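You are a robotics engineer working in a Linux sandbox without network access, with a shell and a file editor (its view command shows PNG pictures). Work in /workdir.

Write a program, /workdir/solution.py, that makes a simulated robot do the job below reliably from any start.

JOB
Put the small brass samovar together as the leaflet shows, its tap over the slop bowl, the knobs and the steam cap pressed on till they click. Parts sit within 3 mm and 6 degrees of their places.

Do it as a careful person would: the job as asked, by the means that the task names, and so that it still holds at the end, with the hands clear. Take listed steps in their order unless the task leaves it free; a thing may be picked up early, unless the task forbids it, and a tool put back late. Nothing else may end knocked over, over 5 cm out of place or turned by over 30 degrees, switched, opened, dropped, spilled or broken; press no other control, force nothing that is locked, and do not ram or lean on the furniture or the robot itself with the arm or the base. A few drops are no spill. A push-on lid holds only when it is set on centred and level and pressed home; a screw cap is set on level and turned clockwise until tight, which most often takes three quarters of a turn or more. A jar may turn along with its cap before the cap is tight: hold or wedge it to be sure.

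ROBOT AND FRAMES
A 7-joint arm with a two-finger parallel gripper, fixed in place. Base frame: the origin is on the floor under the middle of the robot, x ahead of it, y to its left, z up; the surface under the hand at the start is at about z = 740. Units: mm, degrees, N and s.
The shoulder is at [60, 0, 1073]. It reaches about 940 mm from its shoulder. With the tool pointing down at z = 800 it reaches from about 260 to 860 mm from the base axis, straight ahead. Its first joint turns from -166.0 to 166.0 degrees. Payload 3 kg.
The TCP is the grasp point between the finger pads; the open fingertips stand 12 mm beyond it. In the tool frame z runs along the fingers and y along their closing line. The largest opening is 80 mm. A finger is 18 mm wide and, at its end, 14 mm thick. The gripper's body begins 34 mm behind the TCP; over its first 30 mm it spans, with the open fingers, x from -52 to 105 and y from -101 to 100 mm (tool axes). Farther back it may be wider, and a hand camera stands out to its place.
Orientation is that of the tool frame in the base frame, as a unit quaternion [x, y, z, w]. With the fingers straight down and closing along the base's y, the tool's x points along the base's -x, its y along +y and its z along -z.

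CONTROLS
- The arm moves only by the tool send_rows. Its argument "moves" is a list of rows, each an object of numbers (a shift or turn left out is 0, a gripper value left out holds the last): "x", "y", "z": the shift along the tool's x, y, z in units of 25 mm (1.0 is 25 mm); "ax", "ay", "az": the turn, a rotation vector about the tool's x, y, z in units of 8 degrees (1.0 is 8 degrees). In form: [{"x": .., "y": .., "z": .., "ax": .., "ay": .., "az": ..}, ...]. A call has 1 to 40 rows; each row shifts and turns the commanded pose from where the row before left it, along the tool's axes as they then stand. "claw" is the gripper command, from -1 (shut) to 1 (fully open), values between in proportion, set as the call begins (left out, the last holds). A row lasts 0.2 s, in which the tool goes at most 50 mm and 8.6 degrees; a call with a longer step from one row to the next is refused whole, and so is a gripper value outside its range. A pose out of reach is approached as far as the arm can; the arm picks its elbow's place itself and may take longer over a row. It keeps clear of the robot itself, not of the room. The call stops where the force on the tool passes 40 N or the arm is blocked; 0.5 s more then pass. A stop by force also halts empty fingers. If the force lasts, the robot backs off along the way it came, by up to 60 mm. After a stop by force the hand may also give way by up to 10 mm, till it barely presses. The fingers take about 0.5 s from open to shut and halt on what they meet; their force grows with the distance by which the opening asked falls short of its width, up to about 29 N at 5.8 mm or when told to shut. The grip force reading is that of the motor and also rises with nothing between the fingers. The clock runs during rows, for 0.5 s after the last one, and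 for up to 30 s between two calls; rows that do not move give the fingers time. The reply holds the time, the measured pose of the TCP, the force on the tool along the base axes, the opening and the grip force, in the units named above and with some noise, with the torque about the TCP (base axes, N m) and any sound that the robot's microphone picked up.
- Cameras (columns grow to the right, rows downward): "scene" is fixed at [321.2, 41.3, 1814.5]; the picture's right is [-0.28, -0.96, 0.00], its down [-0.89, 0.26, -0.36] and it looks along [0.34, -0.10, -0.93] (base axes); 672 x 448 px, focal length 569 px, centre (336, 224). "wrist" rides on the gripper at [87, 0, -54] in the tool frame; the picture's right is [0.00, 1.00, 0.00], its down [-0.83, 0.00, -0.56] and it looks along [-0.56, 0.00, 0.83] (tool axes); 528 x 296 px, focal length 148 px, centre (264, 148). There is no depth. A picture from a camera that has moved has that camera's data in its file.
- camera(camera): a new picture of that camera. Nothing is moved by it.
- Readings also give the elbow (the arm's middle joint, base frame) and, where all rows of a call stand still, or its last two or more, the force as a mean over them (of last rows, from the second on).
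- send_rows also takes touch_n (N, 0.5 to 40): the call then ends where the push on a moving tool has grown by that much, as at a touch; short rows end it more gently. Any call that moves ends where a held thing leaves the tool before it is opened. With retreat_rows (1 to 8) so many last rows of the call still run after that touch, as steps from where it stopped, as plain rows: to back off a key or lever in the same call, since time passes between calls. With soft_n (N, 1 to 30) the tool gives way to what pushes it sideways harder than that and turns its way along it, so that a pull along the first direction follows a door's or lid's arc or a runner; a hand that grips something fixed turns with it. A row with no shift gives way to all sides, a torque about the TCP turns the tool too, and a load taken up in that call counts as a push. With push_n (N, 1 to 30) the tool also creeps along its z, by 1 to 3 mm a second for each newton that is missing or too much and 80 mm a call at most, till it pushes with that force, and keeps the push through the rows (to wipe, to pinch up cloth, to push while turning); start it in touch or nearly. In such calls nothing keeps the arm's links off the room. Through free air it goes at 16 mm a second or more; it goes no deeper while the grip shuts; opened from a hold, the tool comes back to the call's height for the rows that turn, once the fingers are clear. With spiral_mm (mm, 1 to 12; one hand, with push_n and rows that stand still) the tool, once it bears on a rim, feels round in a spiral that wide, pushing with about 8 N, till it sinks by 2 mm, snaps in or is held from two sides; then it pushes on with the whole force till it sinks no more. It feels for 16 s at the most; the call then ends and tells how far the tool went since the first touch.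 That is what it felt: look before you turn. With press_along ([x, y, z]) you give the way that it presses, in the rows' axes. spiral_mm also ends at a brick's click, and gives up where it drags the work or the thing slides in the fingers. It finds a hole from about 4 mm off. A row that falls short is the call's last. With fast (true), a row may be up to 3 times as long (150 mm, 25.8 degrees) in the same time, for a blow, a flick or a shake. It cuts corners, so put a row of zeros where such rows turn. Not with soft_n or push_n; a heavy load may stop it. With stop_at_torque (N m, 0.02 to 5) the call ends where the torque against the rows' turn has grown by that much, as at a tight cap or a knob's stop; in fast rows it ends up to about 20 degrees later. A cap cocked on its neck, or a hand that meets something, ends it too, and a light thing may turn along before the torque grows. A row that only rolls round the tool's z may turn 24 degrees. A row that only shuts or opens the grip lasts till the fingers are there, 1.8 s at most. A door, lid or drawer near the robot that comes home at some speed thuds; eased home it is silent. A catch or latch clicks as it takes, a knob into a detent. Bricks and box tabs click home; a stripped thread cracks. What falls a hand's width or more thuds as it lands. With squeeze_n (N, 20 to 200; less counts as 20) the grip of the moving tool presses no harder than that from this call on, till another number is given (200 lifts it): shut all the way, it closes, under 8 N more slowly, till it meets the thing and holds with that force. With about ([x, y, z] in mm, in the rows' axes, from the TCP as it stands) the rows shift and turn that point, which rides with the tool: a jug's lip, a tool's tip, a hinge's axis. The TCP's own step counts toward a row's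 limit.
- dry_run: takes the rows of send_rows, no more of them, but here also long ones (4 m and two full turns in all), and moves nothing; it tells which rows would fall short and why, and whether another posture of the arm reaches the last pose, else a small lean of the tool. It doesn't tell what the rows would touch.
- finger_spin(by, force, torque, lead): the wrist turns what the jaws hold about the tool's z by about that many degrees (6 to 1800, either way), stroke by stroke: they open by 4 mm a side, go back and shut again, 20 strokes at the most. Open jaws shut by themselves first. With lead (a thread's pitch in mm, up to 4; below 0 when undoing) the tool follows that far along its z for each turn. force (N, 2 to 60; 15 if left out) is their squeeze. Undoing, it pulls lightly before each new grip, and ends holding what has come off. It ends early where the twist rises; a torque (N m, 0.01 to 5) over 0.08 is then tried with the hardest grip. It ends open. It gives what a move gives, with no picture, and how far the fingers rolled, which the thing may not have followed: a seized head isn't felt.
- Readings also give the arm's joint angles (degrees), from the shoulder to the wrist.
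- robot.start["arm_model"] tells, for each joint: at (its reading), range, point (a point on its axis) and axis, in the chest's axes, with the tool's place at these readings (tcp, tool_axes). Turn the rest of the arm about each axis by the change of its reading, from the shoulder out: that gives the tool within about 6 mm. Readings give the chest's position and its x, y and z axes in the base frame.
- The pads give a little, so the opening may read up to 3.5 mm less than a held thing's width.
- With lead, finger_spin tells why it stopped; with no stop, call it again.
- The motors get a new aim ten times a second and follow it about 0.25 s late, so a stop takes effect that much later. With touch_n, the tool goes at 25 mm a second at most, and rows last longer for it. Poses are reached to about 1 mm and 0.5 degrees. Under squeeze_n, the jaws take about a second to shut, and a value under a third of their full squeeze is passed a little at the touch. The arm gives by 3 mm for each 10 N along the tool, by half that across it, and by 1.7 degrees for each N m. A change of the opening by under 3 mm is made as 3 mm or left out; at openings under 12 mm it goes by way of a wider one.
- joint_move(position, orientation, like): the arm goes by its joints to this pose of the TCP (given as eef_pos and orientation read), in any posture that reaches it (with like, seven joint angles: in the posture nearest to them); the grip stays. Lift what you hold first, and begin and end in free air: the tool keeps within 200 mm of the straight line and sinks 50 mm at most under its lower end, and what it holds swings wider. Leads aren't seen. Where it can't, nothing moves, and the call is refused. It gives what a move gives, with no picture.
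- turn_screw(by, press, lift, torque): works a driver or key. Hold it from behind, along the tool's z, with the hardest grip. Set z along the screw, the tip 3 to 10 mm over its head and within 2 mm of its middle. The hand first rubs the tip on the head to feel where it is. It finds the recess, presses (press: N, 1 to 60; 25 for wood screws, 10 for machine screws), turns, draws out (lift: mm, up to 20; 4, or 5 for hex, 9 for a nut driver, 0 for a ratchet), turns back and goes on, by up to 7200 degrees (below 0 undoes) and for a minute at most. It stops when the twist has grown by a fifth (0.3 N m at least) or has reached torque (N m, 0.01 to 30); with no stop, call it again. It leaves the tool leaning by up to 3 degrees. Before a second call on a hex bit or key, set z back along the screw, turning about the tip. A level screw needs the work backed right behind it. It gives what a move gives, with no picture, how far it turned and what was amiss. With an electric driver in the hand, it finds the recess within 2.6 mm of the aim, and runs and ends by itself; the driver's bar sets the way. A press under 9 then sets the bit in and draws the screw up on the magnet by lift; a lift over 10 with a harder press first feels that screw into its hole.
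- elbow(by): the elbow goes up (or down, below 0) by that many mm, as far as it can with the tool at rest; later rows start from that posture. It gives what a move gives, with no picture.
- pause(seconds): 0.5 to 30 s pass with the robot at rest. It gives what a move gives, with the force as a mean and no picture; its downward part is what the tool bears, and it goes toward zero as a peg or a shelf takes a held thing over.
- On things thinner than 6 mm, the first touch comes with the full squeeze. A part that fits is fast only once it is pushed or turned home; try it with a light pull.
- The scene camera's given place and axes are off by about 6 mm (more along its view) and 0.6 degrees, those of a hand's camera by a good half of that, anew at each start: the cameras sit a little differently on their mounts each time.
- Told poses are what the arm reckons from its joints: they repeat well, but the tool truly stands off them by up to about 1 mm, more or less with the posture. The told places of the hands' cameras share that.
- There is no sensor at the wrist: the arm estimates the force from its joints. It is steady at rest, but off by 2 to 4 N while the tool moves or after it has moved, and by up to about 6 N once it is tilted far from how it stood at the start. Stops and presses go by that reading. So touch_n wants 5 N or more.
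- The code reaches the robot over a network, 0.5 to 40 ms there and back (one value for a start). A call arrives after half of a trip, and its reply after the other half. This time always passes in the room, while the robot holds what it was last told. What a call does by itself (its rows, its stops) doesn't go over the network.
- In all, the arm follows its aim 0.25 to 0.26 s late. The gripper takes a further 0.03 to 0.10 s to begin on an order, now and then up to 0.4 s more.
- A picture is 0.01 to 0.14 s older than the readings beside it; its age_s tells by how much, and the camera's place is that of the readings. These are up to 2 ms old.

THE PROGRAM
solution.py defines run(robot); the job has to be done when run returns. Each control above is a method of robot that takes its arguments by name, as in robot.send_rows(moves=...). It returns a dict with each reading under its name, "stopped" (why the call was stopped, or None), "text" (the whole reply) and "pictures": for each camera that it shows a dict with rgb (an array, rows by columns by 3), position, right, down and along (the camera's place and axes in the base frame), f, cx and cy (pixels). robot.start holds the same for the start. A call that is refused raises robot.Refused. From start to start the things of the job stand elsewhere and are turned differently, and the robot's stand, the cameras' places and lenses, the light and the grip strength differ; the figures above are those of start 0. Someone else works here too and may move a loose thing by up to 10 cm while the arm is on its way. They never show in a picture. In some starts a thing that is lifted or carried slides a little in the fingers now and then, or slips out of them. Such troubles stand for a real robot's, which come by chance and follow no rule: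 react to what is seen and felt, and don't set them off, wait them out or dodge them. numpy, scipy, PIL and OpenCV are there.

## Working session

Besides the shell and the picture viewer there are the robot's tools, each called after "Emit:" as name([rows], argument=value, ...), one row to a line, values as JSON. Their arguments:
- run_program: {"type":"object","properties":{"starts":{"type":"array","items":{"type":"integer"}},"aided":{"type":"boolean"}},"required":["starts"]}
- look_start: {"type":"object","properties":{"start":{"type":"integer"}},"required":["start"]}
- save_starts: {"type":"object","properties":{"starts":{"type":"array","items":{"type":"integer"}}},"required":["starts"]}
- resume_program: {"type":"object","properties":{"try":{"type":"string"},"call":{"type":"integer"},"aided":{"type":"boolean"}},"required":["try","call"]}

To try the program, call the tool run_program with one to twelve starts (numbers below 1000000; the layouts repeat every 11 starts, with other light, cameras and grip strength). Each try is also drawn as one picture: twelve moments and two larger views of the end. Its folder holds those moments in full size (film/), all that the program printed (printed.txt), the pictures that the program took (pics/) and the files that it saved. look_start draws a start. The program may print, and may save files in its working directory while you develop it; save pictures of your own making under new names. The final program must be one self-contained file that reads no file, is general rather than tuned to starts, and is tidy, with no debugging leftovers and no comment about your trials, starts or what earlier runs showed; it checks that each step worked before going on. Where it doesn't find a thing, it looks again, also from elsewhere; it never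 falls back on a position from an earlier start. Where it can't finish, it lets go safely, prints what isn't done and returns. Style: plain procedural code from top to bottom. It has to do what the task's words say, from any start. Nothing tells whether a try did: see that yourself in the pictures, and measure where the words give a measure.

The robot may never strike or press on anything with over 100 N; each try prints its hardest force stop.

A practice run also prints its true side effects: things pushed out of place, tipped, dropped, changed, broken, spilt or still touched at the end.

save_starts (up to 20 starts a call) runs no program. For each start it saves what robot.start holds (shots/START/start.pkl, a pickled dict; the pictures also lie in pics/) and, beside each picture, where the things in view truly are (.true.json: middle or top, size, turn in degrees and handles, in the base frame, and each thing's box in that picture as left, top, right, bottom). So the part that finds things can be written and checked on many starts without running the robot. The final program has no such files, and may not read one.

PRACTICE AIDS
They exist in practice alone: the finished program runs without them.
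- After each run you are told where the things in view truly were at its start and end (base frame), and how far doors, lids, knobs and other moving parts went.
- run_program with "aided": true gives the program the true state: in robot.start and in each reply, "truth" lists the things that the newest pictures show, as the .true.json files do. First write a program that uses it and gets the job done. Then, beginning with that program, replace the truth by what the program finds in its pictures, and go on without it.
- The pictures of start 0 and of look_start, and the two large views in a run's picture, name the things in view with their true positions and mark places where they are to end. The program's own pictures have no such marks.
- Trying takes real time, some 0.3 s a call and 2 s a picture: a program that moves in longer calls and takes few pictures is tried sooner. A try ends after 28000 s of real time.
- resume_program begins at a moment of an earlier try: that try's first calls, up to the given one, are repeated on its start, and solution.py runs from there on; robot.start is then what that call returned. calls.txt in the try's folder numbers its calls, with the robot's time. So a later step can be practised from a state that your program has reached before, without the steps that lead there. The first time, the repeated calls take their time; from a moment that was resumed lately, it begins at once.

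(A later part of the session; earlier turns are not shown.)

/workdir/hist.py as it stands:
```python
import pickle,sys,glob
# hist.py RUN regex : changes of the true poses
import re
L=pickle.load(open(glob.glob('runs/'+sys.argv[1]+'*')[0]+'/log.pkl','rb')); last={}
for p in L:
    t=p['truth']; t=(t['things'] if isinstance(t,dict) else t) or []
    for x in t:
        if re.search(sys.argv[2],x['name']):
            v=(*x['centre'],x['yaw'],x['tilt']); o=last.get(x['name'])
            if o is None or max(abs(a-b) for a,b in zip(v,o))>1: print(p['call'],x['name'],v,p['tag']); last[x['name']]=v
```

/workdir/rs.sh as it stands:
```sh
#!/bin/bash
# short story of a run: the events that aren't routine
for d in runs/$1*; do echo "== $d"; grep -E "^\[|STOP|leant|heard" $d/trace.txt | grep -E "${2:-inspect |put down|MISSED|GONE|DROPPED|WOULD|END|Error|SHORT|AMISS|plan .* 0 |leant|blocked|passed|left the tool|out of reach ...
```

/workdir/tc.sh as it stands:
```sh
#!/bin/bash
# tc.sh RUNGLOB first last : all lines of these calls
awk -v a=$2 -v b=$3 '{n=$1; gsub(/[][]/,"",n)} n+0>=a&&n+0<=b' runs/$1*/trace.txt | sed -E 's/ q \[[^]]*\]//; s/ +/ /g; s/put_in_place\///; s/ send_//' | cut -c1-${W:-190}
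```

Emit:
run_program(starts=[89,90,91,92,93,94,95,96,97,98,99,100], aided=true)

```text
start 89: the program ran to its end; ended at 748 s after 399 calls; force stops 0; side effects: none; picture: runs/045_start89/film.png
truly, at the start (base frame, mm): samovar stand middle [792.0, 18.0, 753.0], turned -85.0 degrees; slop bowl middle [617.0, 101.0, 753.0], turned -71.0 degrees; ash cup middle [498.0, 184.0, 751.0], turned -65.0 degrees; draught collar middle [481.0, 264.0, 762.0], turned -114.0 degrees; fire grate middle [609.0, 349.0, 751.0], turned -123.0 degrees; samovar body middle [793.0, 219.0, 788.0], turned -87.0 degrees; fire tube middle [733.0, 405.0, 808.0], turned -71.0 degrees; tap key middle [505.0, -29.0, 772.0], turned -117.0 degrees; rim ring middle [838.0, -194.0, 748.0], turned -81.0 degrees; brass lid middle [845.0, -346.0, 753.0], turned -89.0 degrees; samovar crown middle [611.0, -96.0, 760.0], turned -69.0 degrees; flowered teapot middle [679.0, -257.0, 768.0], turned -104.0 degrees; leaf sieve middle [730.0, -368.0, 760.0], turned -87.0 degrees; china lid middle [496.0, -366.0, 754.0], turned -59.0 degrees; lid knob middle [495.0, -136.0, 751.0], turned -74.0 degrees; lid knob middle [601.0, -225.0, 751.0], turned -73.0 degrees
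truly, at the end (base frame, mm): samovar stand middle [792.0, 18.0, 753.0], turned -85.0 degrees; slop bowl middle [725.0, 12.0, 757.0], turned -81.0 degrees; draught collar middle [828.0, 20.0, 778.0], turned -139.0 degrees; samovar body middle [803.0, 19.0, 838.0], turned -86.0 degrees; tap key middle [744.0, 14.0, 842.0], turned -86.0 degrees; rim ring middle [828.0, 21.0, 887.0], turned 13.0 degrees; brass lid middle [828.0, 21.0, 903.0], turned -85.0 degrees; samovar crown middle [828.0, 21.0, 936.0], turned -48.0 degrees; flowered teapot middle [828.0, 22.0, 974.0], turned -85.0 degrees; leaf sieve middle [828.0, 21.0, 992.0], turned -52.0 degrees; china lid middle [828.0, 21.0, 1019.0], turned -9.0 degrees; lid knob middle [824.0, 62.0, 912.0], turned -130.0 degrees; lid knob middle [831.0, -19.0, 912.0], turned -143.0 degrees; key block middle [505.0, -29.0, 753.0], turned -117.0 degrees

start 90: the program ran to its end; ended at 769 s after 423 calls; force stops 0; side effects: none; picture: runs/045_start90/film.png
truly, at the start (base frame, mm): samovar stand middle [771.0, -14.0, 753.0], turned -92.0 degrees; slop bowl middle [531.0, 25.0, 753.0], turned -62.0 degrees; ash cup middle [503.0, 168.0, 751.0], turned -87.0 degrees; draught collar middle [536.0, 309.0, 762.0], turned -99.0 degrees; fire grate middle [499.0, 399.0, 751.0], turned -126.0 degrees; samovar body middle [738.0, 225.0, 788.0], turned -87.0 degrees; fire tube middle [898.0, 268.0, 808.0], turned -101.0 degrees; tap key middle [591.0, -123.0, 772.0], turned -81.0 degrees; rim ring middle [831.0, -190.0, 748.0], turned -82.0 degrees; brass lid middle [801.0, -343.0, 753.0], turned -80.0 degrees; samovar crown middle [698.0, -146.0, 760.0], turned -89.0 degrees; flowered teapot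 middle [656.0, -285.0, 768.0], turned -91.0 degrees; leaf sieve middle [682.0, -390.0, 760.0], turned -81.0 degrees; china lid middle [497.0, -284.0, 754.0], turned -67.0 degrees; lid knob middle [497.0, -101.0, 751.0], turned -126.0 degrees; lid knob middle [534.0, -222.0, 751.0], turned -94.0 degrees
truly, at the end (base frame, mm): samovar stand middle [771.0, -14.0, 753.0], turned -92.0 degrees; slop bowl middle [703.0, -12.0, 757.0], turned -66.0 degrees; draught collar middle [807.0, -15.0, 778.0], turned -131.0 degrees; samovar body middle [782.0, -14.0, 838.0], turned -92.0 degrees; tap key middle [723.0, -12.0, 842.0], turned -91.0 degrees; rim ring middle [807.0, -14.0, 887.0], turned -145.0 degrees; brass lid middle [807.0, -14.0, 903.0], turned -93.0 degrees; samovar crown middle [807.0, -14.0, 936.0], turned -91.0 degrees; flowered teapot middle [807.0, -14.0, 974.0], turned -93.0 degrees; leaf sieve middle [807.0, -15.0, 992.0], turned -53.0 degrees; china lid middle [808.0, -15.0, 1019.0], turned -39.0 degrees; lid knob middle [809.0, 27.0, 912.0], turned -21.0 degrees; lid knob middle [805.0, -55.0, 912.0], turned 175.0 degrees; key block middle [591.0, -123.0, 753.0], turned -81.0 degrees

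start 91: the program ran to its end; ended at 947 s after 495 calls; force stops 0; side effects: none; picture: runs/045_start91/film.png
truly, at the start (base frame, mm): samovar stand middle [751.0, 9.0, 753.0], turned -87.0 degrees; slop bowl middle [570.0, 49.0, 753.0], turned -83.0 degrees; ash cup middle [670.0, 196.0, 751.0], turned -93.0 degrees; draught collar middle [511.0, 278.0, 762.0], turned -102.0 degrees; fire grate middle [641.0, 348.0, 751.0], turned -67.0 degrees; samovar body middle [817.0, 228.0, 788.0], turned -98.0 degrees; fire tube middle [697.0, 420.0, 808.0], turned -101.0 degrees; tap key middle [568.0, -79.0, 772.0], turned -112.0 degrees; rim ring middle [845.0, -158.0, 748.0], turned -100.0 degrees; brass lid middle [839.0, -352.0, 753.0], turned -105.0 degrees; samovar crown middle [705.0, -131.0, 760.0], turned -88.0 degrees; flowered teapot middle [698.0, -272.0, 768.0], turned -100.0 degrees; leaf sieve middle [703.0, -416.0, 760.0], turned -119.0 degrees; china lid middle [474.0, -342.0, 754.0], turned -63.0 degrees; lid knob middle [554.0, -140.0, 751.0], turned -95.0 degrees; lid knob middle [573.0, -288.0, 751.0], turned -75.0 degrees
truly, at the end (base frame, mm): samovar stand middle [751.0, 9.0, 753.0], turned -87.0 degrees; slop bowl middle [684.0, 5.0, 757.0], turned -80.0 degrees; draught collar middle [787.0, 10.0, 778.0], turned -129.0 degrees; samovar body middle [762.0, 9.0, 838.0], turned -86.0 degrees; tap key middle [704.0, 5.0, 842.0], turned -86.0 degrees; rim ring middle [788.0, 10.0, 887.0], turned -20.0 degrees; brass lid middle [788.0, 11.0, 903.0], turned -88.0 degrees; samovar crown middle [787.0, 11.0, 936.0], turned 5.0 degrees; flowered teapot middle [787.0, 11.0, 974.0], turned -87.0 degrees; leaf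 sieve middle [787.0, 11.0, 992.0], turned -86.0 degrees; china lid middle [788.0, 10.0, 1019.0], turned -15.0 degrees; lid knob middle [789.0, -30.0, 912.0], turned -93.0 degrees; lid knob middle [787.0, 52.0, 912.0], turned 34.0 degrees; key block middle [568.0, -79.0, 753.0], turned -112.0 degrees

start 92: the program ran to its end; ended at 959 s after 525 calls; force stops 0; side effects: none; picture: runs/045_start92/film.png
truly, at the start (base frame, mm): samovar stand middle [713.0, 12.0, 753.0], turned -90.0 degrees; slop bowl middle [534.0, 45.0, 753.0], turned -121.0 degrees; ash cup middle [550.0, 252.0, 751.0], turned -117.0 degrees; draught collar middle [465.0, 249.0, 762.0], turned -129.0 degrees; fire grate middle [574.0, 439.0, 751.0], turned -67.0 degrees; samovar body middle [753.0, 223.0, 788.0], turned -85.0 degrees; fire tube middle [844.0, 363.0, 808.0], turned -93.0 degrees; tap key middle [534.0, -88.0, 772.0], turned -118.0 degrees; rim ring middle [840.0, -166.0, 748.0], turned -87.0 degrees; brass lid middle [834.0, -345.0, 753.0], turned -88.0 degrees; samovar crown middle [630.0, -126.0, 760.0], turned -60.0 degrees; flowered teapot middle [705.0, -258.0, 768.0], turned -87.0 degrees; leaf sieve middle [674.0, -432.0, 760.0], turned -105.0 degrees; china lid middle [532.0, -388.0, 754.0], turned -84.0 degrees; lid knob middle [628.0, -224.0, 751.0], turned -82.0 degrees; lid knob middle [484.0, -168.0, 751.0], turned -109.0 degrees
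truly, at the end (base frame, mm): samovar stand middle [713.0, 12.0, 753.0], turned -90.0 degrees; slop bowl middle [645.0, 12.0, 757.0], turned -121.0 degrees; draught collar middle [749.0, 11.0, 778.0], turned -159.0 degrees; samovar body middle [722.0, 11.0, 838.0], turned -90.0 degrees; tap key middle [664.0, 12.0, 842.0], turned -90.0 degrees; rim ring middle [749.0, 11.0, 887.0], turned -144.0 degrees; brass lid middle [748.0, 11.0, 903.0], turned -89.0 degrees; samovar crown middle [749.0, 11.0, 936.0], turned -47.0 degrees; flowered teapot middle [750.0, 11.0, 974.0], turned -90.0 degrees; leaf sieve middle [750.0, 12.0, 992.0], turned -77.0 degrees; china lid middle [749.0, 12.0, 1019.0], turned -36.0 degrees; lid knob middle [749.0, -30.0, 912.0], turned -172.0 degrees; lid knob middle [748.0, 52.0, 912.0], turned -170.0 degrees; key block middle [534.0, -88.0, 753.0], turned -118.0 degrees

start 93: the program ran to its end; ended at 1635 s after 745 calls; force stops 0; side effects: none; picture: runs/045_start93/film.png
truly, at the start (base frame, mm): samovar stand middle [693.0, 6.0, 753.0], turned -92.0 degrees; slop bowl middle [527.0, 56.0, 753.0], turned -68.0 degrees; ash cup middle [611.0, 184.0, 751.0], turned -119.0 degrees; draught collar middle [486.0, 268.0, 762.0], turned -78.0 degrees; fire grate middle [637.0, 361.0, 751.0], turned -92.0 degrees; samovar body middle [758.0, 208.0, 788.0], turned -110.0 degrees; fire tube middle [750.0, 437.0, 808.0], turned -88.0 degrees; tap key middle [513.0, -41.0, 772.0], turned -84.0 degrees; rim ring middle [825.0, -171.0, 748.0], turned -104.0 degrees; brass lid middle [856.0, -335.0, 753.0], turned -98.0 degrees; samovar crown middle [644.0, -133.0, 760.0], turned -92.0 degrees; flowered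 teapot middle [649.0, -249.0, 768.0], turned -88.0 degrees; leaf sieve middle [710.0, -426.0, 760.0], turned -121.0 degrees; china lid middle [461.0, -360.0, 754.0], turned -64.0 degrees; lid knob middle [543.0, -229.0, 751.0], turned -88.0 degrees; lid knob middle [479.0, -174.0, 751.0], turned -106.0 degrees
truly, at the end (base frame, mm): samovar stand middle [693.0, 6.0, 753.0], turned -92.0 degrees; slop bowl middle [625.0, 10.0, 757.0], turned -26.0 degrees; draught collar middle [729.0, 4.0, 778.0], turned -94.0 degrees; samovar body middle [703.0, 4.0, 838.0], turned -93.0 degrees; tap key middle [645.0, 8.0, 842.0], turned -94.0 degrees; rim ring middle [729.0, 4.0, 887.0], turned -166.0 degrees; brass lid middle [729.0, 5.0, 903.0], turned -93.0 degrees; samovar crown middle [728.0, 5.0, 936.0], turned -125.0 degrees; flowered teapot middle [729.0, 5.0, 974.0], turned -94.0 degrees; leaf sieve middle [489.0, 133.0, 760.0], turned -80.0 degrees; china lid middle [729.0, 2.0, 1009.0], turned 13.0 degrees; lid knob middle [731.0, 46.0, 912.0], turned 14.0 degrees; lid knob middle [727.0, -36.0, 912.0], turned -168.0 degrees; key block middle [513.0, -41.0, 753.0], turned -84.0 degrees

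start 94: the program ran to its end; ended at 760 s after 413 calls; force stops 0; side effects: none; picture: runs/045_start94/film.png
truly, at the start (base frame, mm): samovar stand middle [756.0, -12.0, 753.0], turned -91.0 degrees; slop bowl middle [620.0, 121.0, 753.0], turned -82.0 degrees; ash cup middle [628.0, 247.0, 751.0], turned -94.0 degrees; draught collar middle [489.0, 246.0, 762.0], turned -67.0 degrees; fire grate middle [498.0, 382.0, 751.0], turned -72.0 degrees; samovar body middle [786.0, 225.0, 788.0], turned -80.0 degrees; fire tube middle [831.0, 391.0, 808.0], turned -107.0 degrees; tap key middle [526.0, 17.0, 772.0], turned -114.0 degrees; rim ring middle [805.0, -186.0, 748.0], turned -95.0 degrees; brass lid middle [834.0, -335.0, 753.0], turned -113.0 degrees; samovar crown middle [671.0, -145.0, 760.0], turned -95.0 degrees; flowered teapot middle [657.0, -260.0, 768.0], turned -101.0 degrees; leaf sieve middle [705.0, -403.0, 760.0], turned -69.0 degrees; china lid middle [484.0, -274.0, 754.0], turned -125.0 degrees; lid knob middle [577.0, -126.0, 751.0], turned -67.0 degrees; lid knob middle [573.0, -205.0, 751.0], turned -97.0 degrees
truly, at the end (base frame, mm): samovar stand middle [756.0, -12.0, 753.0], turned -91.0 degrees; slop bowl middle [689.0, -11.0, 757.0], turned -98.0 degrees; draught collar middle [793.0, -13.0, 778.0], turned -101.0 degrees; samovar body middle [768.0, -13.0, 838.0], turned -91.0 degrees; tap key middle [709.0, -11.0, 842.0], turned -90.0 degrees; rim ring middle [793.0, -14.0, 887.0], turned 144.0 degrees; brass lid middle [792.0, -13.0, 903.0], turned -91.0 degrees; samovar crown middle [792.0, -13.0, 936.0], turned -127.0 degrees; flowered teapot middle [793.0, -13.0, 974.0], turned -92.0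 degrees; leaf sieve middle [793.0, -13.0, 992.0], turned -40.0 degrees; china lid middle [792.0, -13.0, 1019.0], turned -96.0 degrees; lid knob middle [792.0, 28.0, 912.0], turned 38.0 degrees; lid knob middle [791.0, -54.0, 912.0], turned -158.0 degrees; key block middle [526.0, 17.0, 753.0], turned -114.0 degrees

start 95: the program ran to its end; ended at 822 s after 445 calls; force stops 0; side effects: none; picture: runs/045_start95/film.png
truly, at the start (base frame, mm): samovar stand middle [745.0, 4.0, 753.0], turned -88.0 degrees; slop bowl middle [542.0, 121.0, 753.0], turned -114.0 degrees; ash cup middle [636.0, 200.0, 751.0], turned -72.0 degrees; draught collar middle [524.0, 323.0, 762.0], turned -69.0 degrees; fire grate middle [569.0, 410.0, 751.0], turned -63.0 degrees; samovar body middle [792.0, 227.0, 788.0], turned -79.0 degrees; fire tube middle [709.0, 390.0, 808.0], turned -65.0 degrees; tap key middle [515.0, -47.0, 772.0], turned -103.0 degrees; rim ring middle [835.0, -212.0, 748.0], turned -78.0 degrees; brass lid middle [836.0, -355.0, 753.0], turned -86.0 degrees; samovar crown middle [628.0, -123.0, 760.0], turned -98.0 degrees; flowered teapot middle [655.0, -256.0, 768.0], turned -94.0 degrees; leaf sieve middle [700.0, -397.0, 760.0], turned -119.0 degrees; china lid middle [522.0, -350.0, 754.0], turned -114.0 degrees; lid knob middle [543.0, -142.0, 751.0], turned -80.0 degrees; lid knob middle [485.0, -150.0, 751.0], turned -98.0 degrees
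truly, at the end (base frame, mm): samovar stand middle [745.0, 4.0, 753.0], turned -88.0 degrees; slop bowl middle [677.0, 2.0, 757.0], turned -127.0 degrees; draught collar middle [781.0, 5.0, 778.0], turned -98.0 degrees; samovar body middle [755.0, 3.0, 838.0], turned -88.0 degrees; tap key middle [697.0, 2.0, 842.0], turned -89.0 degrees; rim ring middle [781.0, 4.0, 887.0], turned -106.0 degrees; brass lid middle [780.0, 5.0, 903.0], turned -87.0 degrees; samovar crown middle [781.0, 6.0, 936.0], turned -81.0 degrees; flowered teapot middle [780.0, 6.0, 974.0], turned -88.0 degrees; leaf sieve middle [780.0, 5.0, 992.0], turned -86.0 degrees; china lid middle [781.0, 5.0, 1019.0], turned -82.0 degrees; lid knob middle [782.0, -36.0, 912.0], turned 12.0 degrees; lid knob middle [778.0, 46.0, 912.0], turned -4.0 degrees; key block middle [515.0, -47.0, 753.0], turned -103.0 degrees

start 96: the program ran to its end; ended at 789 s after 423 calls; force stops 0; side effects: none; picture: runs/045_start96/film.png
truly, at the start (base frame, mm): samovar stand middle [719.0, 13.0, 753.0], turned -89.0 degrees; slop bowl middle [539.0, 113.0, 753.0], turned -85.0 degrees; ash cup middle [527.0, 233.0, 751.0], turned -70.0 degrees; draught collar middle [606.0, 319.0, 762.0], turned -62.0 degrees; fire grate middle [707.0, 448.0, 751.0], turned -62.0 degrees; samovar body middle [771.0, 221.0, 788.0], turned -109.0 degrees; fire tube middle [696.0, 370.0, 808.0], turned -110.0 degrees; tap key middle [525.0, -21.0, 772.0], turned -94.0 degrees; rim ring middle [842.0, -151.0, 748.0], turned -63.0 degrees; brass lid middle [815.0, -335.0, 753.0], turned -57.0 degrees; samovar crown middle [676.0, -108.0, 760.0], turned -82.0 degrees; flowered teapot middle [664.0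, -251.0, 768.0], turned -104.0 degrees; leaf sieve middle [658.0, -362.0, 760.0], turned -83.0 degrees; china lid middle [486.0, -298.0, 754.0], turned -96.0 degrees; lid knob middle [575.0, -166.0, 751.0], turned -59.0 degrees; lid knob middle [575.0, -275.0, 751.0], turned -112.0 degrees
truly, at the end (base frame, mm): samovar stand middle [719.0, 13.0, 753.0], turned -89.0 degrees; slop bowl middle [651.0, 12.0, 757.0], turned -99.0 degrees; draught collar middle [755.0, 13.0, 778.0], turned -91.0 degrees; samovar body middle [730.0, 12.0, 838.0], turned -89.0 degrees; tap key middle [672.0, 11.0, 842.0], turned -89.0 degrees; rim ring middle [756.0, 13.0, 887.0], turned -47.0 degrees; brass lid middle [756.0, 14.0, 903.0], turned -88.0 degrees; samovar crown middle [755.0, 13.0, 936.0], turned -125.0 degrees; flowered teapot middle [756.0, 14.0, 974.0], turned -89.0 degrees; leaf sieve middle [756.0, 13.0, 992.0], turned -51.0 degrees; china lid middle [756.0, 13.0, 1019.0], turned -64.0 degrees; lid knob middle [757.0, -27.0, 912.0], turned -133.0 degrees; lid knob middle [754.0, 55.0, 912.0], turned -20.0 degrees; key block middle [525.0, -21.0, 753.0], turned -94.0 degrees

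start 97: the program ran to its end; ended at 734 s after 401 calls; force stops 0; side effects: none; picture: runs/045_start97/film.png
truly, at the start (base frame, mm): samovar stand middle [740.0, 10.0, 753.0], turned -86.0 degrees; slop bowl middle [543.0, 4.0, 753.0], turned -89.0 degrees; ash cup middle [471.0, 168.0, 751.0], turned -56.0 degrees; draught collar middle [491.0, 296.0, 762.0], turned -84.0 degrees; fire grate middle [630.0, 315.0, 751.0], turned -70.0 degrees; samovar body middle [808.0, 222.0, 788.0], turned -118.0 degrees; fire tube middle [732.0, 431.0, 808.0], turned -122.0 degrees; tap key middle [569.0, -74.0, 772.0], turned -97.0 degrees; rim ring middle [849.0, -149.0, 748.0], turned -99.0 degrees; brass lid middle [798.0, -339.0, 753.0], turned -88.0 degrees; samovar crown middle [697.0, -141.0, 760.0], turned -85.0 degrees; flowered teapot middle [668.0, -259.0, 768.0], turned -95.0 degrees; leaf sieve middle [671.0, -374.0, 760.0], turned -80.0 degrees; china lid middle [557.0, -400.0, 754.0], turned -79.0 degrees; lid knob middle [499.0, -110.0, 751.0], turned -60.0 degrees; lid knob middle [629.0, -147.0, 751.0], turned -88.0 degrees
truly, at the end (base frame, mm): samovar stand middle [740.0, 10.0, 753.0], turned -86.0 degrees; slop bowl middle [672.0, 6.0, 757.0], turned -40.0 degrees; draught collar middle [776.0, 13.0, 778.0], turned -110.0 degrees; samovar body middle [749.0, 11.0, 838.0], turned -86.0 degrees; tap key middle [690.0, 6.0, 842.0], turned -85.0 degrees; rim ring middle [775.0, 14.0, 887.0], turned -156.0 degrees; brass lid middle [775.0, 14.0, 903.0], turned -88.0 degrees; samovar crown middle [775.0, 14.0, 936.0], turned -96.0 degrees; flowered teapot middle [776.0, 14.0, 974.0], turned -86.0 degrees; leaf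 sieve middle [775.0, 14.0, 992.0], turned -46.0 degrees; china lid middle [776.0, 13.0, 1019.0], turned -31.0 degrees; lid knob middle [774.0, 55.0, 912.0], turned -116.0 degrees; lid knob middle [777.0, -27.0, 912.0], turned -129.0 degrees; key block middle [569.0, -74.0, 753.0], turned -97.0 degrees

start 98: the program ran to its end; ended at 773 s after 423 calls; force stops 0; side effects: none; picture: runs/045_start98/film.png
truly, at the start (base frame, mm): samovar stand middle [724.0, 15.0, 753.0], turned -90.0 degrees; slop bowl middle [568.0, 62.0, 753.0], turned -100.0 degrees; ash cup middle [631.0, 195.0, 751.0], turned -92.0 degrees; draught collar middle [539.0, 305.0, 762.0], turned -119.0 degrees; fire grate middle [632.0, 407.0, 751.0], turned -88.0 degrees; samovar body middle [776.0, 199.0, 788.0], turned -95.0 degrees; fire tube middle [810.0, 391.0, 808.0], turned -127.0 degrees; tap key middle [527.0, -41.0, 772.0], turned -82.0 degrees; rim ring middle [802.0, -166.0, 748.0], turned -82.0 degrees; brass lid middle [804.0, -375.0, 753.0], turned -80.0 degrees; samovar crown middle [688.0, -118.0, 760.0], turned -92.0 degrees; flowered teapot middle [672.0, -246.0, 768.0], turned -88.0 degrees; leaf sieve middle [694.0, -385.0, 760.0], turned -112.0 degrees; china lid middle [580.0, -386.0, 754.0], turned -56.0 degrees; lid knob middle [466.0, -84.0, 751.0], turned -121.0 degrees; lid knob middle [621.0, -147.0, 751.0], turned -63.0 degrees
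truly, at the end (base frame, mm): samovar stand middle [724.0, 15.0, 753.0], turned -90.0 degrees; slop bowl middle [656.0, 15.0, 757.0], turned -115.0 degrees; draught collar middle [761.0, 15.0, 778.0], turned -119.0 degrees; samovar body middle [735.0, 15.0, 838.0], turned -90.0 degrees; tap key middle [677.0, 15.0, 842.0], turned -90.0 degrees; rim ring middle [761.0, 15.0, 887.0], turned -81.0 degrees; brass lid middle [761.0, 15.0, 903.0], turned -89.0 degrees; samovar crown middle [761.0, 15.0, 936.0], turned -124.0 degrees; flowered teapot middle [760.0, 15.0, 974.0], turned -91.0 degrees; leaf sieve middle [760.0, 15.0, 992.0], turned -82.0 degrees; china lid middle [760.0, 16.0, 1019.0], turned -26.0 degrees; lid knob middle [762.0, -26.0, 912.0], turned 150.0 degrees; lid knob middle [761.0, 56.0, 912.0], turned 27.0 degrees; key block middle [527.0, -41.0, 753.0], turned -82.0 degrees

start 99: the program ran to its end; ended at 1182 s after 640 calls; force stops 0; side effects: none; picture: runs/045_start99/film.png
truly, at the start (base frame, mm): samovar stand middle [755.0, 3.0, 753.0], turned -100.0 degrees; slop bowl middle [536.0, 48.0, 753.0], turned -57.0 degrees; ash cup middle [545.0, 226.0, 751.0], turned -72.0 degrees; draught collar middle [677.0, 236.0, 762.0], turned -79.0 degrees; fire grate middle [575.0, 394.0, 751.0], turned -100.0 degrees; samovar body middle [835.0, 233.0, 788.0], turned -100.0 degrees; fire tube middle [698.0, 311.0, 808.0], turned -92.0 degrees; tap key middle [549.0, -100.0, 772.0], turned -86.0 degrees; rim ring middle [858.0, -186.0, 748.0], turned -90.0 degrees; brass lid middle [838.0, -334.0, 753.0], turned -65.0 degrees; samovar crown middle [737.0, -151.0, 760.0], turned -89.0 degrees; flowered teapot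 middle [688.0, -262.0, 768.0], turned -85.0 degrees; leaf sieve middle [717.0, -369.0, 760.0], turned -85.0 degrees; china lid middle [557.0, -360.0, 754.0], turned -92.0 degrees; lid knob middle [648.0, -145.0, 751.0], turned -59.0 degrees; lid knob middle [470.0, -188.0, 751.0], turned -96.0 degrees
truly, at the end (base frame, mm): samovar stand middle [755.0, 3.0, 753.0], turned -100.0 degrees; slop bowl middle [688.0, 15.0, 757.0], turned -52.0 degrees; draught collar middle [791.0, -3.0, 778.0], turned -152.0 degrees; samovar body middle [766.0, 1.0, 838.0], turned -100.0 degrees; tap key middle [709.0, 12.0, 842.0], turned -101.0 degrees; rim ring middle [791.0, -4.0, 887.0], turned -130.0 degrees; brass lid middle [791.0, -3.0, 903.0], turned -100.0 degrees; samovar crown middle [791.0, -3.0, 936.0], turned -67.0 degrees; flowered teapot middle [791.0, -3.0, 974.0], turned -100.0 degrees; leaf sieve middle [791.0, -3.0, 992.0], turned -47.0 degrees; china lid middle [791.0, -3.0, 1019.0], turned -57.0 degrees; lid knob middle [784.0, -44.0, 912.0], turned 21.0 degrees; lid knob middle [798.0, 37.0, 912.0], turned 126.0 degrees; key block middle [549.0, -100.0, 753.0], turned -86.0 degrees

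start 100: the program ran to its end; ended at 778 s after 416 calls; force stops 0; side effects: none; picture: runs/045_start100/film.png
truly, at the start (base frame, mm): samovar stand middle [792.0, 18.0, 753.0], turned -85.0 degrees; slop bowl middle [617.0, 101.0, 753.0], turned -71.0 degrees; ash cup middle [498.0, 184.0, 751.0], turned -65.0 degrees; draught collar middle [481.0, 264.0, 762.0], turned -114.0 degrees; fire grate middle [609.0, 349.0, 751.0], turned -123.0 degrees; samovar body middle [793.0, 219.0, 788.0], turned -87.0 degrees; fire tube middle [733.0, 405.0, 808.0], turned -71.0 degrees; tap key middle [505.0, -29.0, 772.0], turned -117.0 degrees; rim ring middle [838.0, -194.0, 748.0], turned -81.0 degrees; brass lid middle [845.0, -346.0, 753.0], turned -89.0 degrees; samovar crown middle [611.0, -96.0, 760.0], turned -69.0 degrees; flowered teapot middle [679.0, -257.0, 768.0], turned -104.0 degrees; leaf sieve middle [730.0, -368.0, 760.0], turned -87.0 degrees; china lid middle [496.0, -366.0, 754.0], turned -59.0 degrees; lid knob middle [495.0, -136.0, 751.0], turned -74.0 degrees; lid knob middle [601.0, -225.0, 751.0], turned -73.0 degrees
truly, at the end (base frame, mm): samovar stand middle [792.0, 18.0, 753.0], turned -85.0 degrees; slop bowl middle [724.0, 13.0, 757.0], turned -81.0 degrees; draught collar middle [829.0, 22.0, 778.0], turned -139.0 degrees; samovar body middle [803.0, 19.0, 838.0], turned -85.0 degrees; tap key middle [745.0, 13.0, 842.0], turned -86.0 degrees; rim ring middle [828.0, 21.0, 887.0], turned -62.0 degrees; brass lid middle [828.0, 21.0, 903.0], turned -85.0 degrees; samovar crown middle [829.0, 21.0, 936.0], turned -48.0 degrees; flowered teapot middle [829.0, 21.0, 974.0], turned -84.0 degrees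; leaf sieve middle [828.0, 21.0, 992.0], turned -52.0 degrees; china lid middle [828.0, 21.0, 1019.0], turned -9.0 degrees; lid knob middle [825.0, 62.0, 912.0], turned -143.0 degrees; lid knob middle [832.0, -20.0, 912.0], turned -142.0 degrees; key block middle [505.0, -29.0, 753.0], turned -117.0 degrees
```

```bash
cd /workdir; W=135 ./rs.sh '045_*' 'inspect |put down|MISSED|GONE|DROPPED|WOULD|END|Error|AMISS|RESEAT|TILTED|MAKE|pressed F|blocked|passed|out of reach|plan .* 0 ' | grep -v elbow; python3 dev_off.py '045_' 2>/dev/null | tail -13; cat runs/045_start93/printed.txt
```

```text
== runs/045_start100
[366] inspect sieve at [827. 22.3 992.5] 0.53 [828.1 22.6 972. ] t0 d0 TRUE [828.0, 22.0, 992.0] t0
[416] END built 16 pictures 111 cpu 95
== runs/045_start89
[399] END built 16 pictures 106 cpu 93
== runs/045_start90
[38] GONE ['slop bowl']
[51] inspect slop bowl at [494.3 -13.3 753.5] 0.71 [495.3 -13.3 740. ] t0 d0 TRUE [495.0, -13.0, 753.0] t0
[423] END built 16 pictures 115 cpu 121
== runs/045_start91
[154] GONE ['ring']
[166] inspect ring at [808. -214.1 748.9] 0.81 [808. -213.5 740. ] t0 d0 TRUE [808.0, -213.0, 748.0] t0
[322] DROPPED crown [705.8 -131.9 828.9] yaw -0 tilt 0
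[337] inspect crown at [773.5 -230.2 758. ] 0.71 [774.4 -230.8 780. ] t180 d180 TRUE [774.0, -230.0, 760.0] t180
[347] put down crown ('[520. 120. 782.] yaw 30 tilt 64', 'tilt 108')
[361] inspect crown at [491.6 103.6 773.3] 0.70 [532.5 121.8 763.7] t78 d-158 TRUE [514.0, 114.0, 767.0] t78
[372] put down crown ('[480. 120. 777.5] yaw 30 tilt 64', 'tilt 6')
[386] inspect crown at [481.6 120.9 767.3] 0.79 [482.3 121.2 740. ] t0 d0 TRUE [482.0, 121.0, 760.0] t0
[495] END built 16 pictures 135 cpu 141
== runs/045_start92
[174] GONE ['lid']
[185] inspect lid at [867.7 -292.9 750.3] 0.68 [868.5 -293.5 740. ] t0 d0 TRUE [867.0, -293.0, 753.0] t0
[317] inspect key at [665.5 11.8 843.3] 0.49 [666.1 9. 816. ] t0 d0 TRUE [666.0, 9.0, 842.0] t0
[317] AMISS key
[317] RESEAT key
[321] RESEAT key
[325] RESEAT key
[329] RESEAT key
[333] RESEAT key
[455] inspect key at [665. 9.1 843.3] 0.51 [667.9 8. 813.6] t4 d159 TRUE [666.0, 9.0, 842.0] t0
[455] AMISS key
[455] RESEAT key
[506] inspect china lid at [748.7 11.4 1014.5] 0.58 [751.6 10.7 1005. ] t0 d0 TRUE [751.0, 10.0, 1019.0] t0
[506] AMISS china lid
[506] RESEAT china lid
[525] END built 16 pictures 153 cpu 135
== runs/045_start93
[398] inspect teapot at [728.9 0.8 974.3] 0.53 [728.3 5.6 950.1] t3 d-92 TRUE [729.0, 5.0, 974.0] t0
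[398] AMISS teapot
[398] RESEAT teapot
[431] WOULD NOT GO IN teapot [729.1 3.4 969.7] yaw -3 tilt 0
[431] put down teapot ('[600. 200. 800.] yaw 30 tilt 0', 'tilt 0')
[444] inspect teapot at [599.8 197.3 773.2] 0.43 [601. 198.3 800.9] t179 d16 TRUE [601.0, 199.0, 768.0] t0
[457] inspect teapot at [599.7 197.2 768.3] 0.38 [600.9 197.3 740. ] t0 d0 TRUE [601.0, 199.0, 768.0] t0
[499] inspect teapot at [599.7 200.4 776.4] 0.55 [601. 197.6 807.4] t179 d96 TRUE [601.0, 199.0, 768.0] t0
[506] MISSED teapot 44.5 49.405081610903814
[519] inspect teapot at [599.8 200.1 776.4] 0.38 [600. 199.3 744.4] t2 d-52 TRUE [601.0, 199.0, 768.0] t0
[562] inspect teapot at [600.1 199.9 776.4] 0.48 [600.9 197.8 801.3] t179 d83 TRUE [601.0, 199.0, 768.0] t0
[573] put down teapot ('[600. 200. 798.6] yaw 90 tilt 70', 'tilt 95')
[586] inspect teapot at [599.7 167.5 797.5] 0.65 [578.8 128. 762.1] t64 d115 TRUE [568.0, 152.0, 774.0] t66
[597] put down teapot ('[560. 200. 800.5] yaw 30 tilt 64', 'tilt 0')
[610] inspect teapot at [560.6 197.4 774.8] 0.50 [558.6 195. 740. ] t0 d0 TRUE [558.0, 196.0, 768.0] t0
[641] inspect teapot at [729.1 1.4 974.3] 0.53 [728. 4.9 948.5] t1 d-24 TRUE [729.0, 5.0, 974.0] t0
[655] inspect china lid at [730.1 3.2 1014.5] 0.72 [622.2 269.6 762.9] t136 d100 TRUE [620.0, 279.0, 753.0] t134
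[655] AMISS china lid
[665] put down china lid ('[640. 280. 765.] yaw 30 tilt 32', 'tilt 92')
[679] inspect china lid at [641. 281. 763.8] 0.67 [652.5 272.6 762.9] t136 d54 TRUE [657.0, 282.0, 753.0] t134
[688] put down china lid ('[640. 280. 763.5] yaw 30 tilt 30', 'tilt 94')
[701] inspect china lid at [641.3 281.4 764.5] 0.71 [655.2 275.1 764. ] t135 d49 TRUE [661.0, 284.0, 753.0] t134
[711] put down china lid ('[640. 280. 764.5] yaw 30 tilt 32', 'tilt 91')
[724] inspect china lid at [641.4 280. 763.9] 0.79 [610. 257.9 740. ] t0 d0 TRUE [609.0, 259.0, 754.0] t0
[745] END built 16 pictures 228 cpu 421
== runs/045_start94
[52] GONE ['collar']
[66] inspect collar at [532. 299.3 762.9] 0.74 [531.6 299. 740. ] t0 d0 TRUE [533.0, 299.0, 762.0] t0
[413] END built 16 pictures 113 cpu 114
== runs/045_start95
[80] DROPPED grate [566. 345.9 756.3] yaw -7 tilt 0
[93] inspect grate at [561.8 364.6 744.1] 0.79 [562.2 364.2 740. ] t0 d0 TRUE [562.0, 364.0, 752.0] t0
[218] RESEAT lid
[445] END built 16 pictures 121 cpu 112
== runs/045_start96
[70] plan grate 0 []
[70] plan grate 0 []
[83] inspect grate at [707.4 447.5 744.1] 0.86 [706.9 447.6 740. ] t0 d0 TRUE [707.0, 448.0, 751.0] t0
[423] END built 16 pictures 112 cpu 108
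== runs/045_start97
[401] END built 16 pictures 106 cpu 104
== runs/045_start98
[143] DROPPED tube [797.4 148.9 817.6] yaw -18 tilt 1
[155] inspect tube at [790.9 160.2 808.5] 0.76 [790. 160.2 740. ] t0 d0 TRUE [790.0, 160.0, 809.0] t0
[423] END built 16 pictures 115 cpu 112
== runs/045_start99
[60] DROPPED collar [754.8 68.7 788. ] yaw -65 tilt 0
[73] inspect collar at [746.1 86.2 762.9] 0.58 [746.4 86. 740. ] t0 d0 TRUE [746.0, 86.0, 762.0] t0
[165] TILTED
[185] TILTED
[190] TILTED
[200] TILTED
[218] WOULD NOT GO IN tube [793.1 -5. 810.2] yaw -25 tilt 0
[218] put down tube ('[680. 200. 881.3] yaw 30 tilt 8', 'tilt 0')
[231] inspect tube at [682.7 201.2 810.2] 0.76 [687.3 207.2 740. ] t0 d0 TRUE [687.0, 207.0, 809.0] t0
[330] DROPPED knob [748.3 111.1 897.1] yaw 95 tilt 0
[346] inspect knob at [558.9 69.8 749. ] 0.83 [552.8 77. 748. ] t86 d-49 TRUE [648.0, -145.0, 751.0] t0
[357] put down knob ('[520. 120. 759.] yaw 30 tilt 56', 'tilt 30')
[370] inspect knob at [518.8 118.7 753. ] 0.83 [529.7 122.7 740. ] t0 d0 TRUE [648.0, -145.0, 751.0] t0
[453] DROPPED crown [738.6 -149.4 823.8] yaw -0 tilt 0
[465] inspect crown at [619.7 -107.9 768.5] 0.75 [621.9 -112.5 780. ] t180 d180 TRUE [622.0, -113.0, 760.0] t180
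[475] put down crown ('[480. 80. 774.5] yaw 30 tilt 62', 'tilt 94')
[488] inspect crown at [456.8 67.3 770.8] 0.73 [487.8 78.8 763.7] t78 d-154 TRUE [470.0, 70.0, 767.0] t78
[498] put down crown ('[440. 80. 777.] yaw -0 tilt 64', 'tilt 6')
[511] inspect crown at [439.6 79.9 767.7] 0.85 [441.2 79.5 740. ] t0 d0 TRUE [441.0, 79.0, 760.0] t0
[559] DROPPED sieve [689.8 -304.1 757.1] yaw 1 tilt 0
[571] inspect sieve at [704. -335.6 760.5] 0.76 [704.2 -335.7 740. ] t0 d0 TRUE [704.0, -336.0, 760.0] t0
[640] END built 16 pictures 179 cpu 188
slop bowl        mean [-0.   0.2] sd [0.4 0.6] max 1.7 >3: 0 of 12
draught collar   mean [ 0.  -0.3] sd [0.5 0.6] max 1.2 >3: 0 of 12
samovar body     mean [ 0.3 -0.5] sd [0.9 0.7] max 1.9 >3: 0 of 12
tap key          mean [-0.1 -0.2] sd [0.9 0.7] max 2.5 >3: 0 of 12
fire tube        mean [-0.5 -0.3] sd [0.7 0.7] max 2.3 >3: 0 of 12
rim ring         mean [ 0.  -0.3] sd [0.6 0.9] max 1.9 >3: 0 of 12
brass lid        mean [-0.2  0.2] sd [0.7 0.7] max 1.9 >3: 0 of 12
steam cap        mean [ 0.1 -0.6] sd [0.8 0.4] max 1.5 >3: 0 of 3
lid knob         mean [-0.2  0.2] sd [1.  0.7] max 2.3 >3: 0 of 24
samovar crown    mean [-0.2  0.2] sd [0.6 0.7] max 1.9 >3: 0 of 12
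flowered teapot  mean [0.  0.3] sd [0.6 0.7] max 1.5 >3: 0 of 12
leaf sieve       mean [-20.5  10. ] sd [67.6 33.1] max 272.4 >3: 1 of 12
china lid        mean [ 0.  -0.3] sd [0.4 0.9] max 2.7 >3: 0 of 12
```

```bash
cd /workdir; W=160 ./tc.sh 045_start93 318 412 | grep -v picture | grep -v '^ ' | cut -c1-160
```

```text
[318] gripped teapot 47.0 [-0.1 -0. -0.3 -0. -0.2 0.1] err [-0.1 -1.3 0. ] 0.9
[321] held teapot [-1.9 2. ] match 0.34 [-1.9 2.1 0.1] 0.34
[321] turned in hand -1.3225837797533548e-16
[321] stack 1 [-0.8 0.5 0.3] match 0.31 err [-0.8 -1.1 0. ] -0.6
[321] guide crown [ 0.3 -0.2 -0. ] match 0.31 err [ 0.4 -2. 0. ]
[321] in sight 0.44
[324] lowered (0, 0) [0.5 0.4 0.8] -2.6
[328] fit teapot match 0.27 loose 0.37 [-0.9 1.6 2.2 -0.2 0.7 -0.1]
[328] placed teapot [ 0.4 -0.6 0. 0. 0. -0.2] match 0.27 err [-0.2 -2.7 0. ] 0.9
[328] plan sieve 194 [('0.10', '[ 709.4 -429.3 783. ] yaw -30 tilt 0', 30, 44)]
[330] fit sieve match 0.35 loose 0.49 [-0.8 1.1 2.5 0.1 -0.1 0. ]
[330] sight sieve [ 709.7 -428.2 740. ] yaw 0 tilt 0 match 0.35 shape 0.85 err [-0.3 -2.2 0. ]
[332] fit sieve match 0.34 loose 0.47 [-0.6 0.1 1.5 -0.4 -0.3 0. ]
[332] sight sieve [ 709.9 -427.4 740. ] yaw -0 tilt 0 match 0.34 shape 0.78 err [-0.1 -1.4 0. ]
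[336] gripped sieve 45.2 [-0.2 0.5 -0.7 0.1 -0.1 -0.1] err [ 0.5 -1.3 0. ]
[340] held sieve [ 1.8 -2.4] match 0.21 [ 0.8 -0.9 2.3] 0.26
[340] stack 1 [-1.2 -0. -0. ] match 0.35 err [-1.3 -1.6 0. ] -0.9
[340] guide teapot [-0. 0.1 0. ] match 0.27 err [-0.2 -2.6 0. ] 0.9
[340] in sight 0.81
[343] lowered (0, 0) [0.3 1. 0.9] 0.0
[347] fit sieve match 0.31 loose 0.40 [ 0.1 -0.8 -0.9 -0.4 0.5 -0. ]
[347] placed sieve [-0.2 0.8 0. 0. 0. 30.3] match 0.31 err [ 0.6 -0.8 0. ]
[347] plan china lid 265 [('0.00', '[ 460.8 -360.5 768. ] yaw -45 tilt 0', 45, 13.6)]
[350] fit china lid match 0.46 loose 0.65 [-0.3 0.1 1.3 -1.3 -0.5 0. ]
[350] sight china lid [ 460.9 -360.5 740. ] yaw -0 tilt 0 match 0.46 shape 0.95 err [-0.1 -0.5 0. ]
[352] fit china lid match 0.44 loose 0.59 [-0.1 -0.1 0.8 -1.6 -0.8 0. ]
[352] sight china lid [ 460.9 -360.5 740. ] yaw -0 tilt 0 match 0.44 shape 0.92 err [-0.1 -0.5 0. ]
[356] gripped china lid 13.8 [-0.7 0.3 -0.3 0.1 0.1 0. ] err [-0.4 -0.9 0. ]
[360] held china lid [-0.1 -0.4] match 0.37 [-1. -0. -2.4] 0.35
[360] stack 1 [-0.7 -0.4 0.5] match 0.33 err [-0.7 -2. 0. ] -0.4
[360] guide sieve [-0.3 -0.4 0. ] match 0.41 err [ 0.6 -1.3 0. ]
[360] in sight 0.53
[363] lowered (0, 0) [0.6 0.4 1.9] -0.8
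[367] fit china lid match 0.38 loose 0.46 [ 0.6 -0.6 -2. -0.1 -0.2 -0. ]
[367] placed china lid [ 1.4 0.4 0. 0. 0. 45. ] match 0.38 err [ 1. -1. 0.]
[374] stack 3 [-0.5 -0. 0.4] match 0.34 err [-0.6 -1.6 0. ] -0.5
[374] fit slop bowl match 0.43 loose 0.43 [-0.2 0. 0.2 -0.1 0.4 -0. ]
[374] review slop bowl [ 0.8 0.6 0. 0. 0. 45.4] match 0.43 err [ 1.1 -1. 0. ]
[384] stack 4 [-0.5 -0.7 0.3] match 0.34 err [-0.6 -2.3 0. ] -0.6
[384] fit key match 0.33 loose 0.33 [ 0.2 0.5 0. 1.4 -0.2 0.8]
[384] review key [ 0.2 0. 0. -0. -0. -179.8] match 0.33 err [ 0.2 -1.5 0. ] -179.0
[391] stack 3 [-1. 0.2 0.3] match 0.26 err [-1.1 -1.4 0. ] -0.6
[391] fit teapot match 0.24 loose 0.30 [-0.1 3. 3.5 2. 0.1 -0. ]
[391] review teapot [-0.3 2. 3.5 2. 0.1 -0.3] match 0.30 err [-0.8 -0. 3.5] 0.8
[398] fits 0.53 [728.3 5.6 950.1] t3 d-92 | 0.53 [728.3 5.6 950.1] t3 d-92 | 0.53 [728.3 5.6 950.1] t3 d-92
[398] inspect teapot at [728.9 0.8 974.3] 0.53 [728.3 5.6 950.1] t3 d-92 [{'name': 'flowered teapot', 'centre': [729.0, 5.0, 974.0], 'size': [122.0, 72.0, 56.0]
[398] AMISS teapot
[398] RESEAT teapot
[398] plan teapot 136 [('5.69', '[ 728.2 2.9 1010. ] yaw 57 tilt 3', 0, 47)]
[400] fit teapot match 0.34 loose 0.37 [-0.1 0.9 -0.9 0.6 0.3 0.2]
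[400] sight teapot [727.5 3.7 950.1] yaw -3 tilt 3 match 0.34 shape 0.73 err [-1.5 -1.3 4.1] 1.4
[402] fit teapot match 0.28 loose 0.31 [ 0.3 1.1 -0.7 1. -0.2 0.4]
[402] sight teapot [727.6 3.5 950.1] yaw -3 tilt 3 match 0.28 shape 0.81 err [-1.4 -1.5 4.1] 1.4
[406] gripped teapot 46.8 [-0.6 -0.4 0. -0.1 -0.1 -1. ] err [-1.1 -2. 4.1] 0.7
[409] held teapot [-0.8 -0.7] match 0.12 [ 1.9 -2. 3.1] 0.18
[411] held teapot [-0.2 -0.4] match 0.13 [ 0.6 -0.7 2.2] 0.19
```

```bash
cd /workdir; W=160 ./tc.sh 045_start92 296 340 | grep -v picture | grep -v '^ ' | cut -c1-160; python3 hist.py 045_start92 'tap key|samovar body'; cat pv.py
```

```text
[298] pressed True 11.8 [ 0.2 -0.4 -1.2]
[300] eased [ 4.1 -0.2] [ 0.4 -0.3 -1.1] -0.8
[300] lowered (1.3, 0) [-1.6 -1.1 -1.1] -0.8
[311] stack 4 [ 1.1 -1.3 1.7] match 0.22 err [ 0.4 -1.5 0. ] 1.0
[311] fit key match 0.25 loose 0.29 [-1. -2. -1. -3.9 1.4 0.4]
[311] review key [ 1.9 -4.3 0. 0. 0. 4.1] match 0.25 err [0.2 0. 0. ] 3.0
[317] fits 0.49 [666.1 9. 816. ] t0 d0 | 0.47 [664.5 7. 815. ] t4 d56 | 0.31 [659.5 8.7 825.7] t2 d29
[317] inspect key at [665.5 11.8 843.3] 0.49 [666.1 9. 816. ] t0 d0 [{'name': 'tap key', 'centre': [666.0, 9.0, 842.0], 'size': [28.0, 18.0, 52.0], 'yaw': -90.0
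[317] AMISS key
[317] RESEAT key
[317] plan key 10 [('3.03', '[666.1 9. 861. ] yaw -0 tilt 16', 0, 26.7)]
[321] fit key match 0.34 loose 0.36 [ 0.1 0.8 -1.1 1.7 -0.2 1.2]
[321] sight key [666.8 9.3 816. ] yaw 177 tilt 0 match 0.34 shape 0.49 err [0.8 0.3 0. ] 177.1
[321] RESEAT key
[321] plan key 10 [('3.04', '[666.8 9.3 861. ] yaw -3 tilt 16', 180, 26.7)]
[325] fit key match 0.35 loose 0.34 [-0.1 1.5 -0. 2.2 0.1 0. ]
[325] sight key [666. 9.7 816. ] yaw -175 tilt 0 match 0.35 shape 0.50 err [ 0. 0.7 -0. ] -174.8
[325] RESEAT key
[325] plan key 10 [('3.04', '[666. 9.7 861. ] yaw 5 tilt 16', 180, 26.7)]
[329] fit key match 0.31 loose 0.33 [-0. 0.2 0.1 0.2 -0.1 1.6]
[329] sight key [666.2 9.2 816. ] yaw 2 tilt 0 match 0.31 shape 0.50 err [ 0.2 0.2 -0. ] 2.3
[329] RESEAT key
[329] plan key 10 [('3.03', '[666.2 9.2 861. ] yaw 2 tilt 16', 0, 26.7)]
[333] fit key match 0.30 loose 0.32 [ 0.5 0. -0.9 0.2 -0.8 0.5]
[333] sight key [667. 9.2 816. ] yaw 178 tilt 0 match 0.30 shape 0.49 err [ 1. 0.2 -0. ] 178.4
[333] RESEAT key
[333] plan key 10 [('3.04', '[667. 9.2 861. ] yaw -2 tilt 16', 180, 26.7)]
[337] fit key match 0.32 loose 0.32 [ 0.3 -0.2 -0.5 -0. -0.5 -0.3]
[337] sight key [666.6 9.3 816. ] yaw 178 tilt 0 match 0.32 shape 0.50 err [ 0.6 0.3 -0. ] 177.9
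[339] fit key match 0.30 loose 0.33 [ 0. 0.4 -0.5 0.9 -0.4 0.1]
[339] sight key [666.4 9.4 816. ] yaw 177 tilt 0 match 0.30 shape 0.48 err [ 0.4 0.4 -0. ] 177.4
3 samovar body (753.0, 223.0, 788.0, -85.0, 0) assemble/survey
3 tap key (534.0, -88.0, 772.0, -118.0, 0) assemble/survey
100 samovar body (724.0, 11.0, 868.0, -91.0, 0) assemble/install/put_in_place/set_in
107 samovar body (724.0, 12.0, 838.0, -91.0, 0) assemble/install/put_in_place
128 tap key (665.0, 13.0, 877.0, -92.0, 0) assemble/install/put_in_place/set_in
135 tap key (665.0, 12.0, 842.0, -92.0, 0) assemble/install/put_in_place
288 samovar body (724.0, 11.0, 838.0, -89.0, 0) assemble/install/put_in_place/set_in
288 tap key (666.0, 10.0, 842.0, -90.0, 0) assemble/install/put_in_place/set_in
346 tap key (664.0, 13.0, 878.0, -89.0, 0) assemble/review/install/put_in_place/set_in
353 tap key (666.0, 9.0, 842.0, -86.0, 0) assemble/review/install/put_in_place
468 tap key (661.0, 11.0, 881.0, -91.0, 4) assemble/review/install/put_in_place/set_in
473 tap key (661.0, 11.0, 877.0, -92.0, 5) assemble/review/install/put_in_place/set_in
478 tap key (661.0, 12.0, 876.0, -92.0, 8) assemble/review/install/put_in_place/set_in
485 samovar body (722.0, 11.0, 838.0, -90.0, 0) assemble/review/install/put_in_place
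485 tap key (664.0, 12.0, 842.0, -90.0, 0) assemble/review/install/put_in_place
import sys
from dev import *
# pv.py RUNDIR name pics... : crops round a part, raw and with its model drawn
L=pickle.load(open(glob.glob('runs/'+sys.argv[1]+'*')[0]+'/log.pkl','rb')); ims=[]; K=int(sys.argv[3]); half=150
for i in map(int,sys.argv[4:]):
    p=L[i]; v=view_of(p); W=(L[i+1] if i+1<len(L) else p)['world']; n=sys.argv[2]; th=[(n,W[n])]; ot=[x for x in W.items() if x[0]!=n]
    px=project(v,carry(W[n],SURFACES[n].mean(0)))*K
    big=cv2.resize((255*np.clip(v['rgb'][:,:,::-1],0,1)**0.7).astype(np.uint8),None,fx=K,fy=K,interpolation=cv2.INTER_CUBIC)
    a=cv2.getRectSubPix(big,(2*half,2*half),(float(px[0]),float(px[1])))[::-1,::-1].copy(); cv2.putText(a,f"{i} {p['tag']}",(3,14),0,.5,(0,255,255),1)
    ims.append(np.vstack([a,overlay(v,th,K,half,others=ot)]))
sheet(ims,min(len(ims),5))
```

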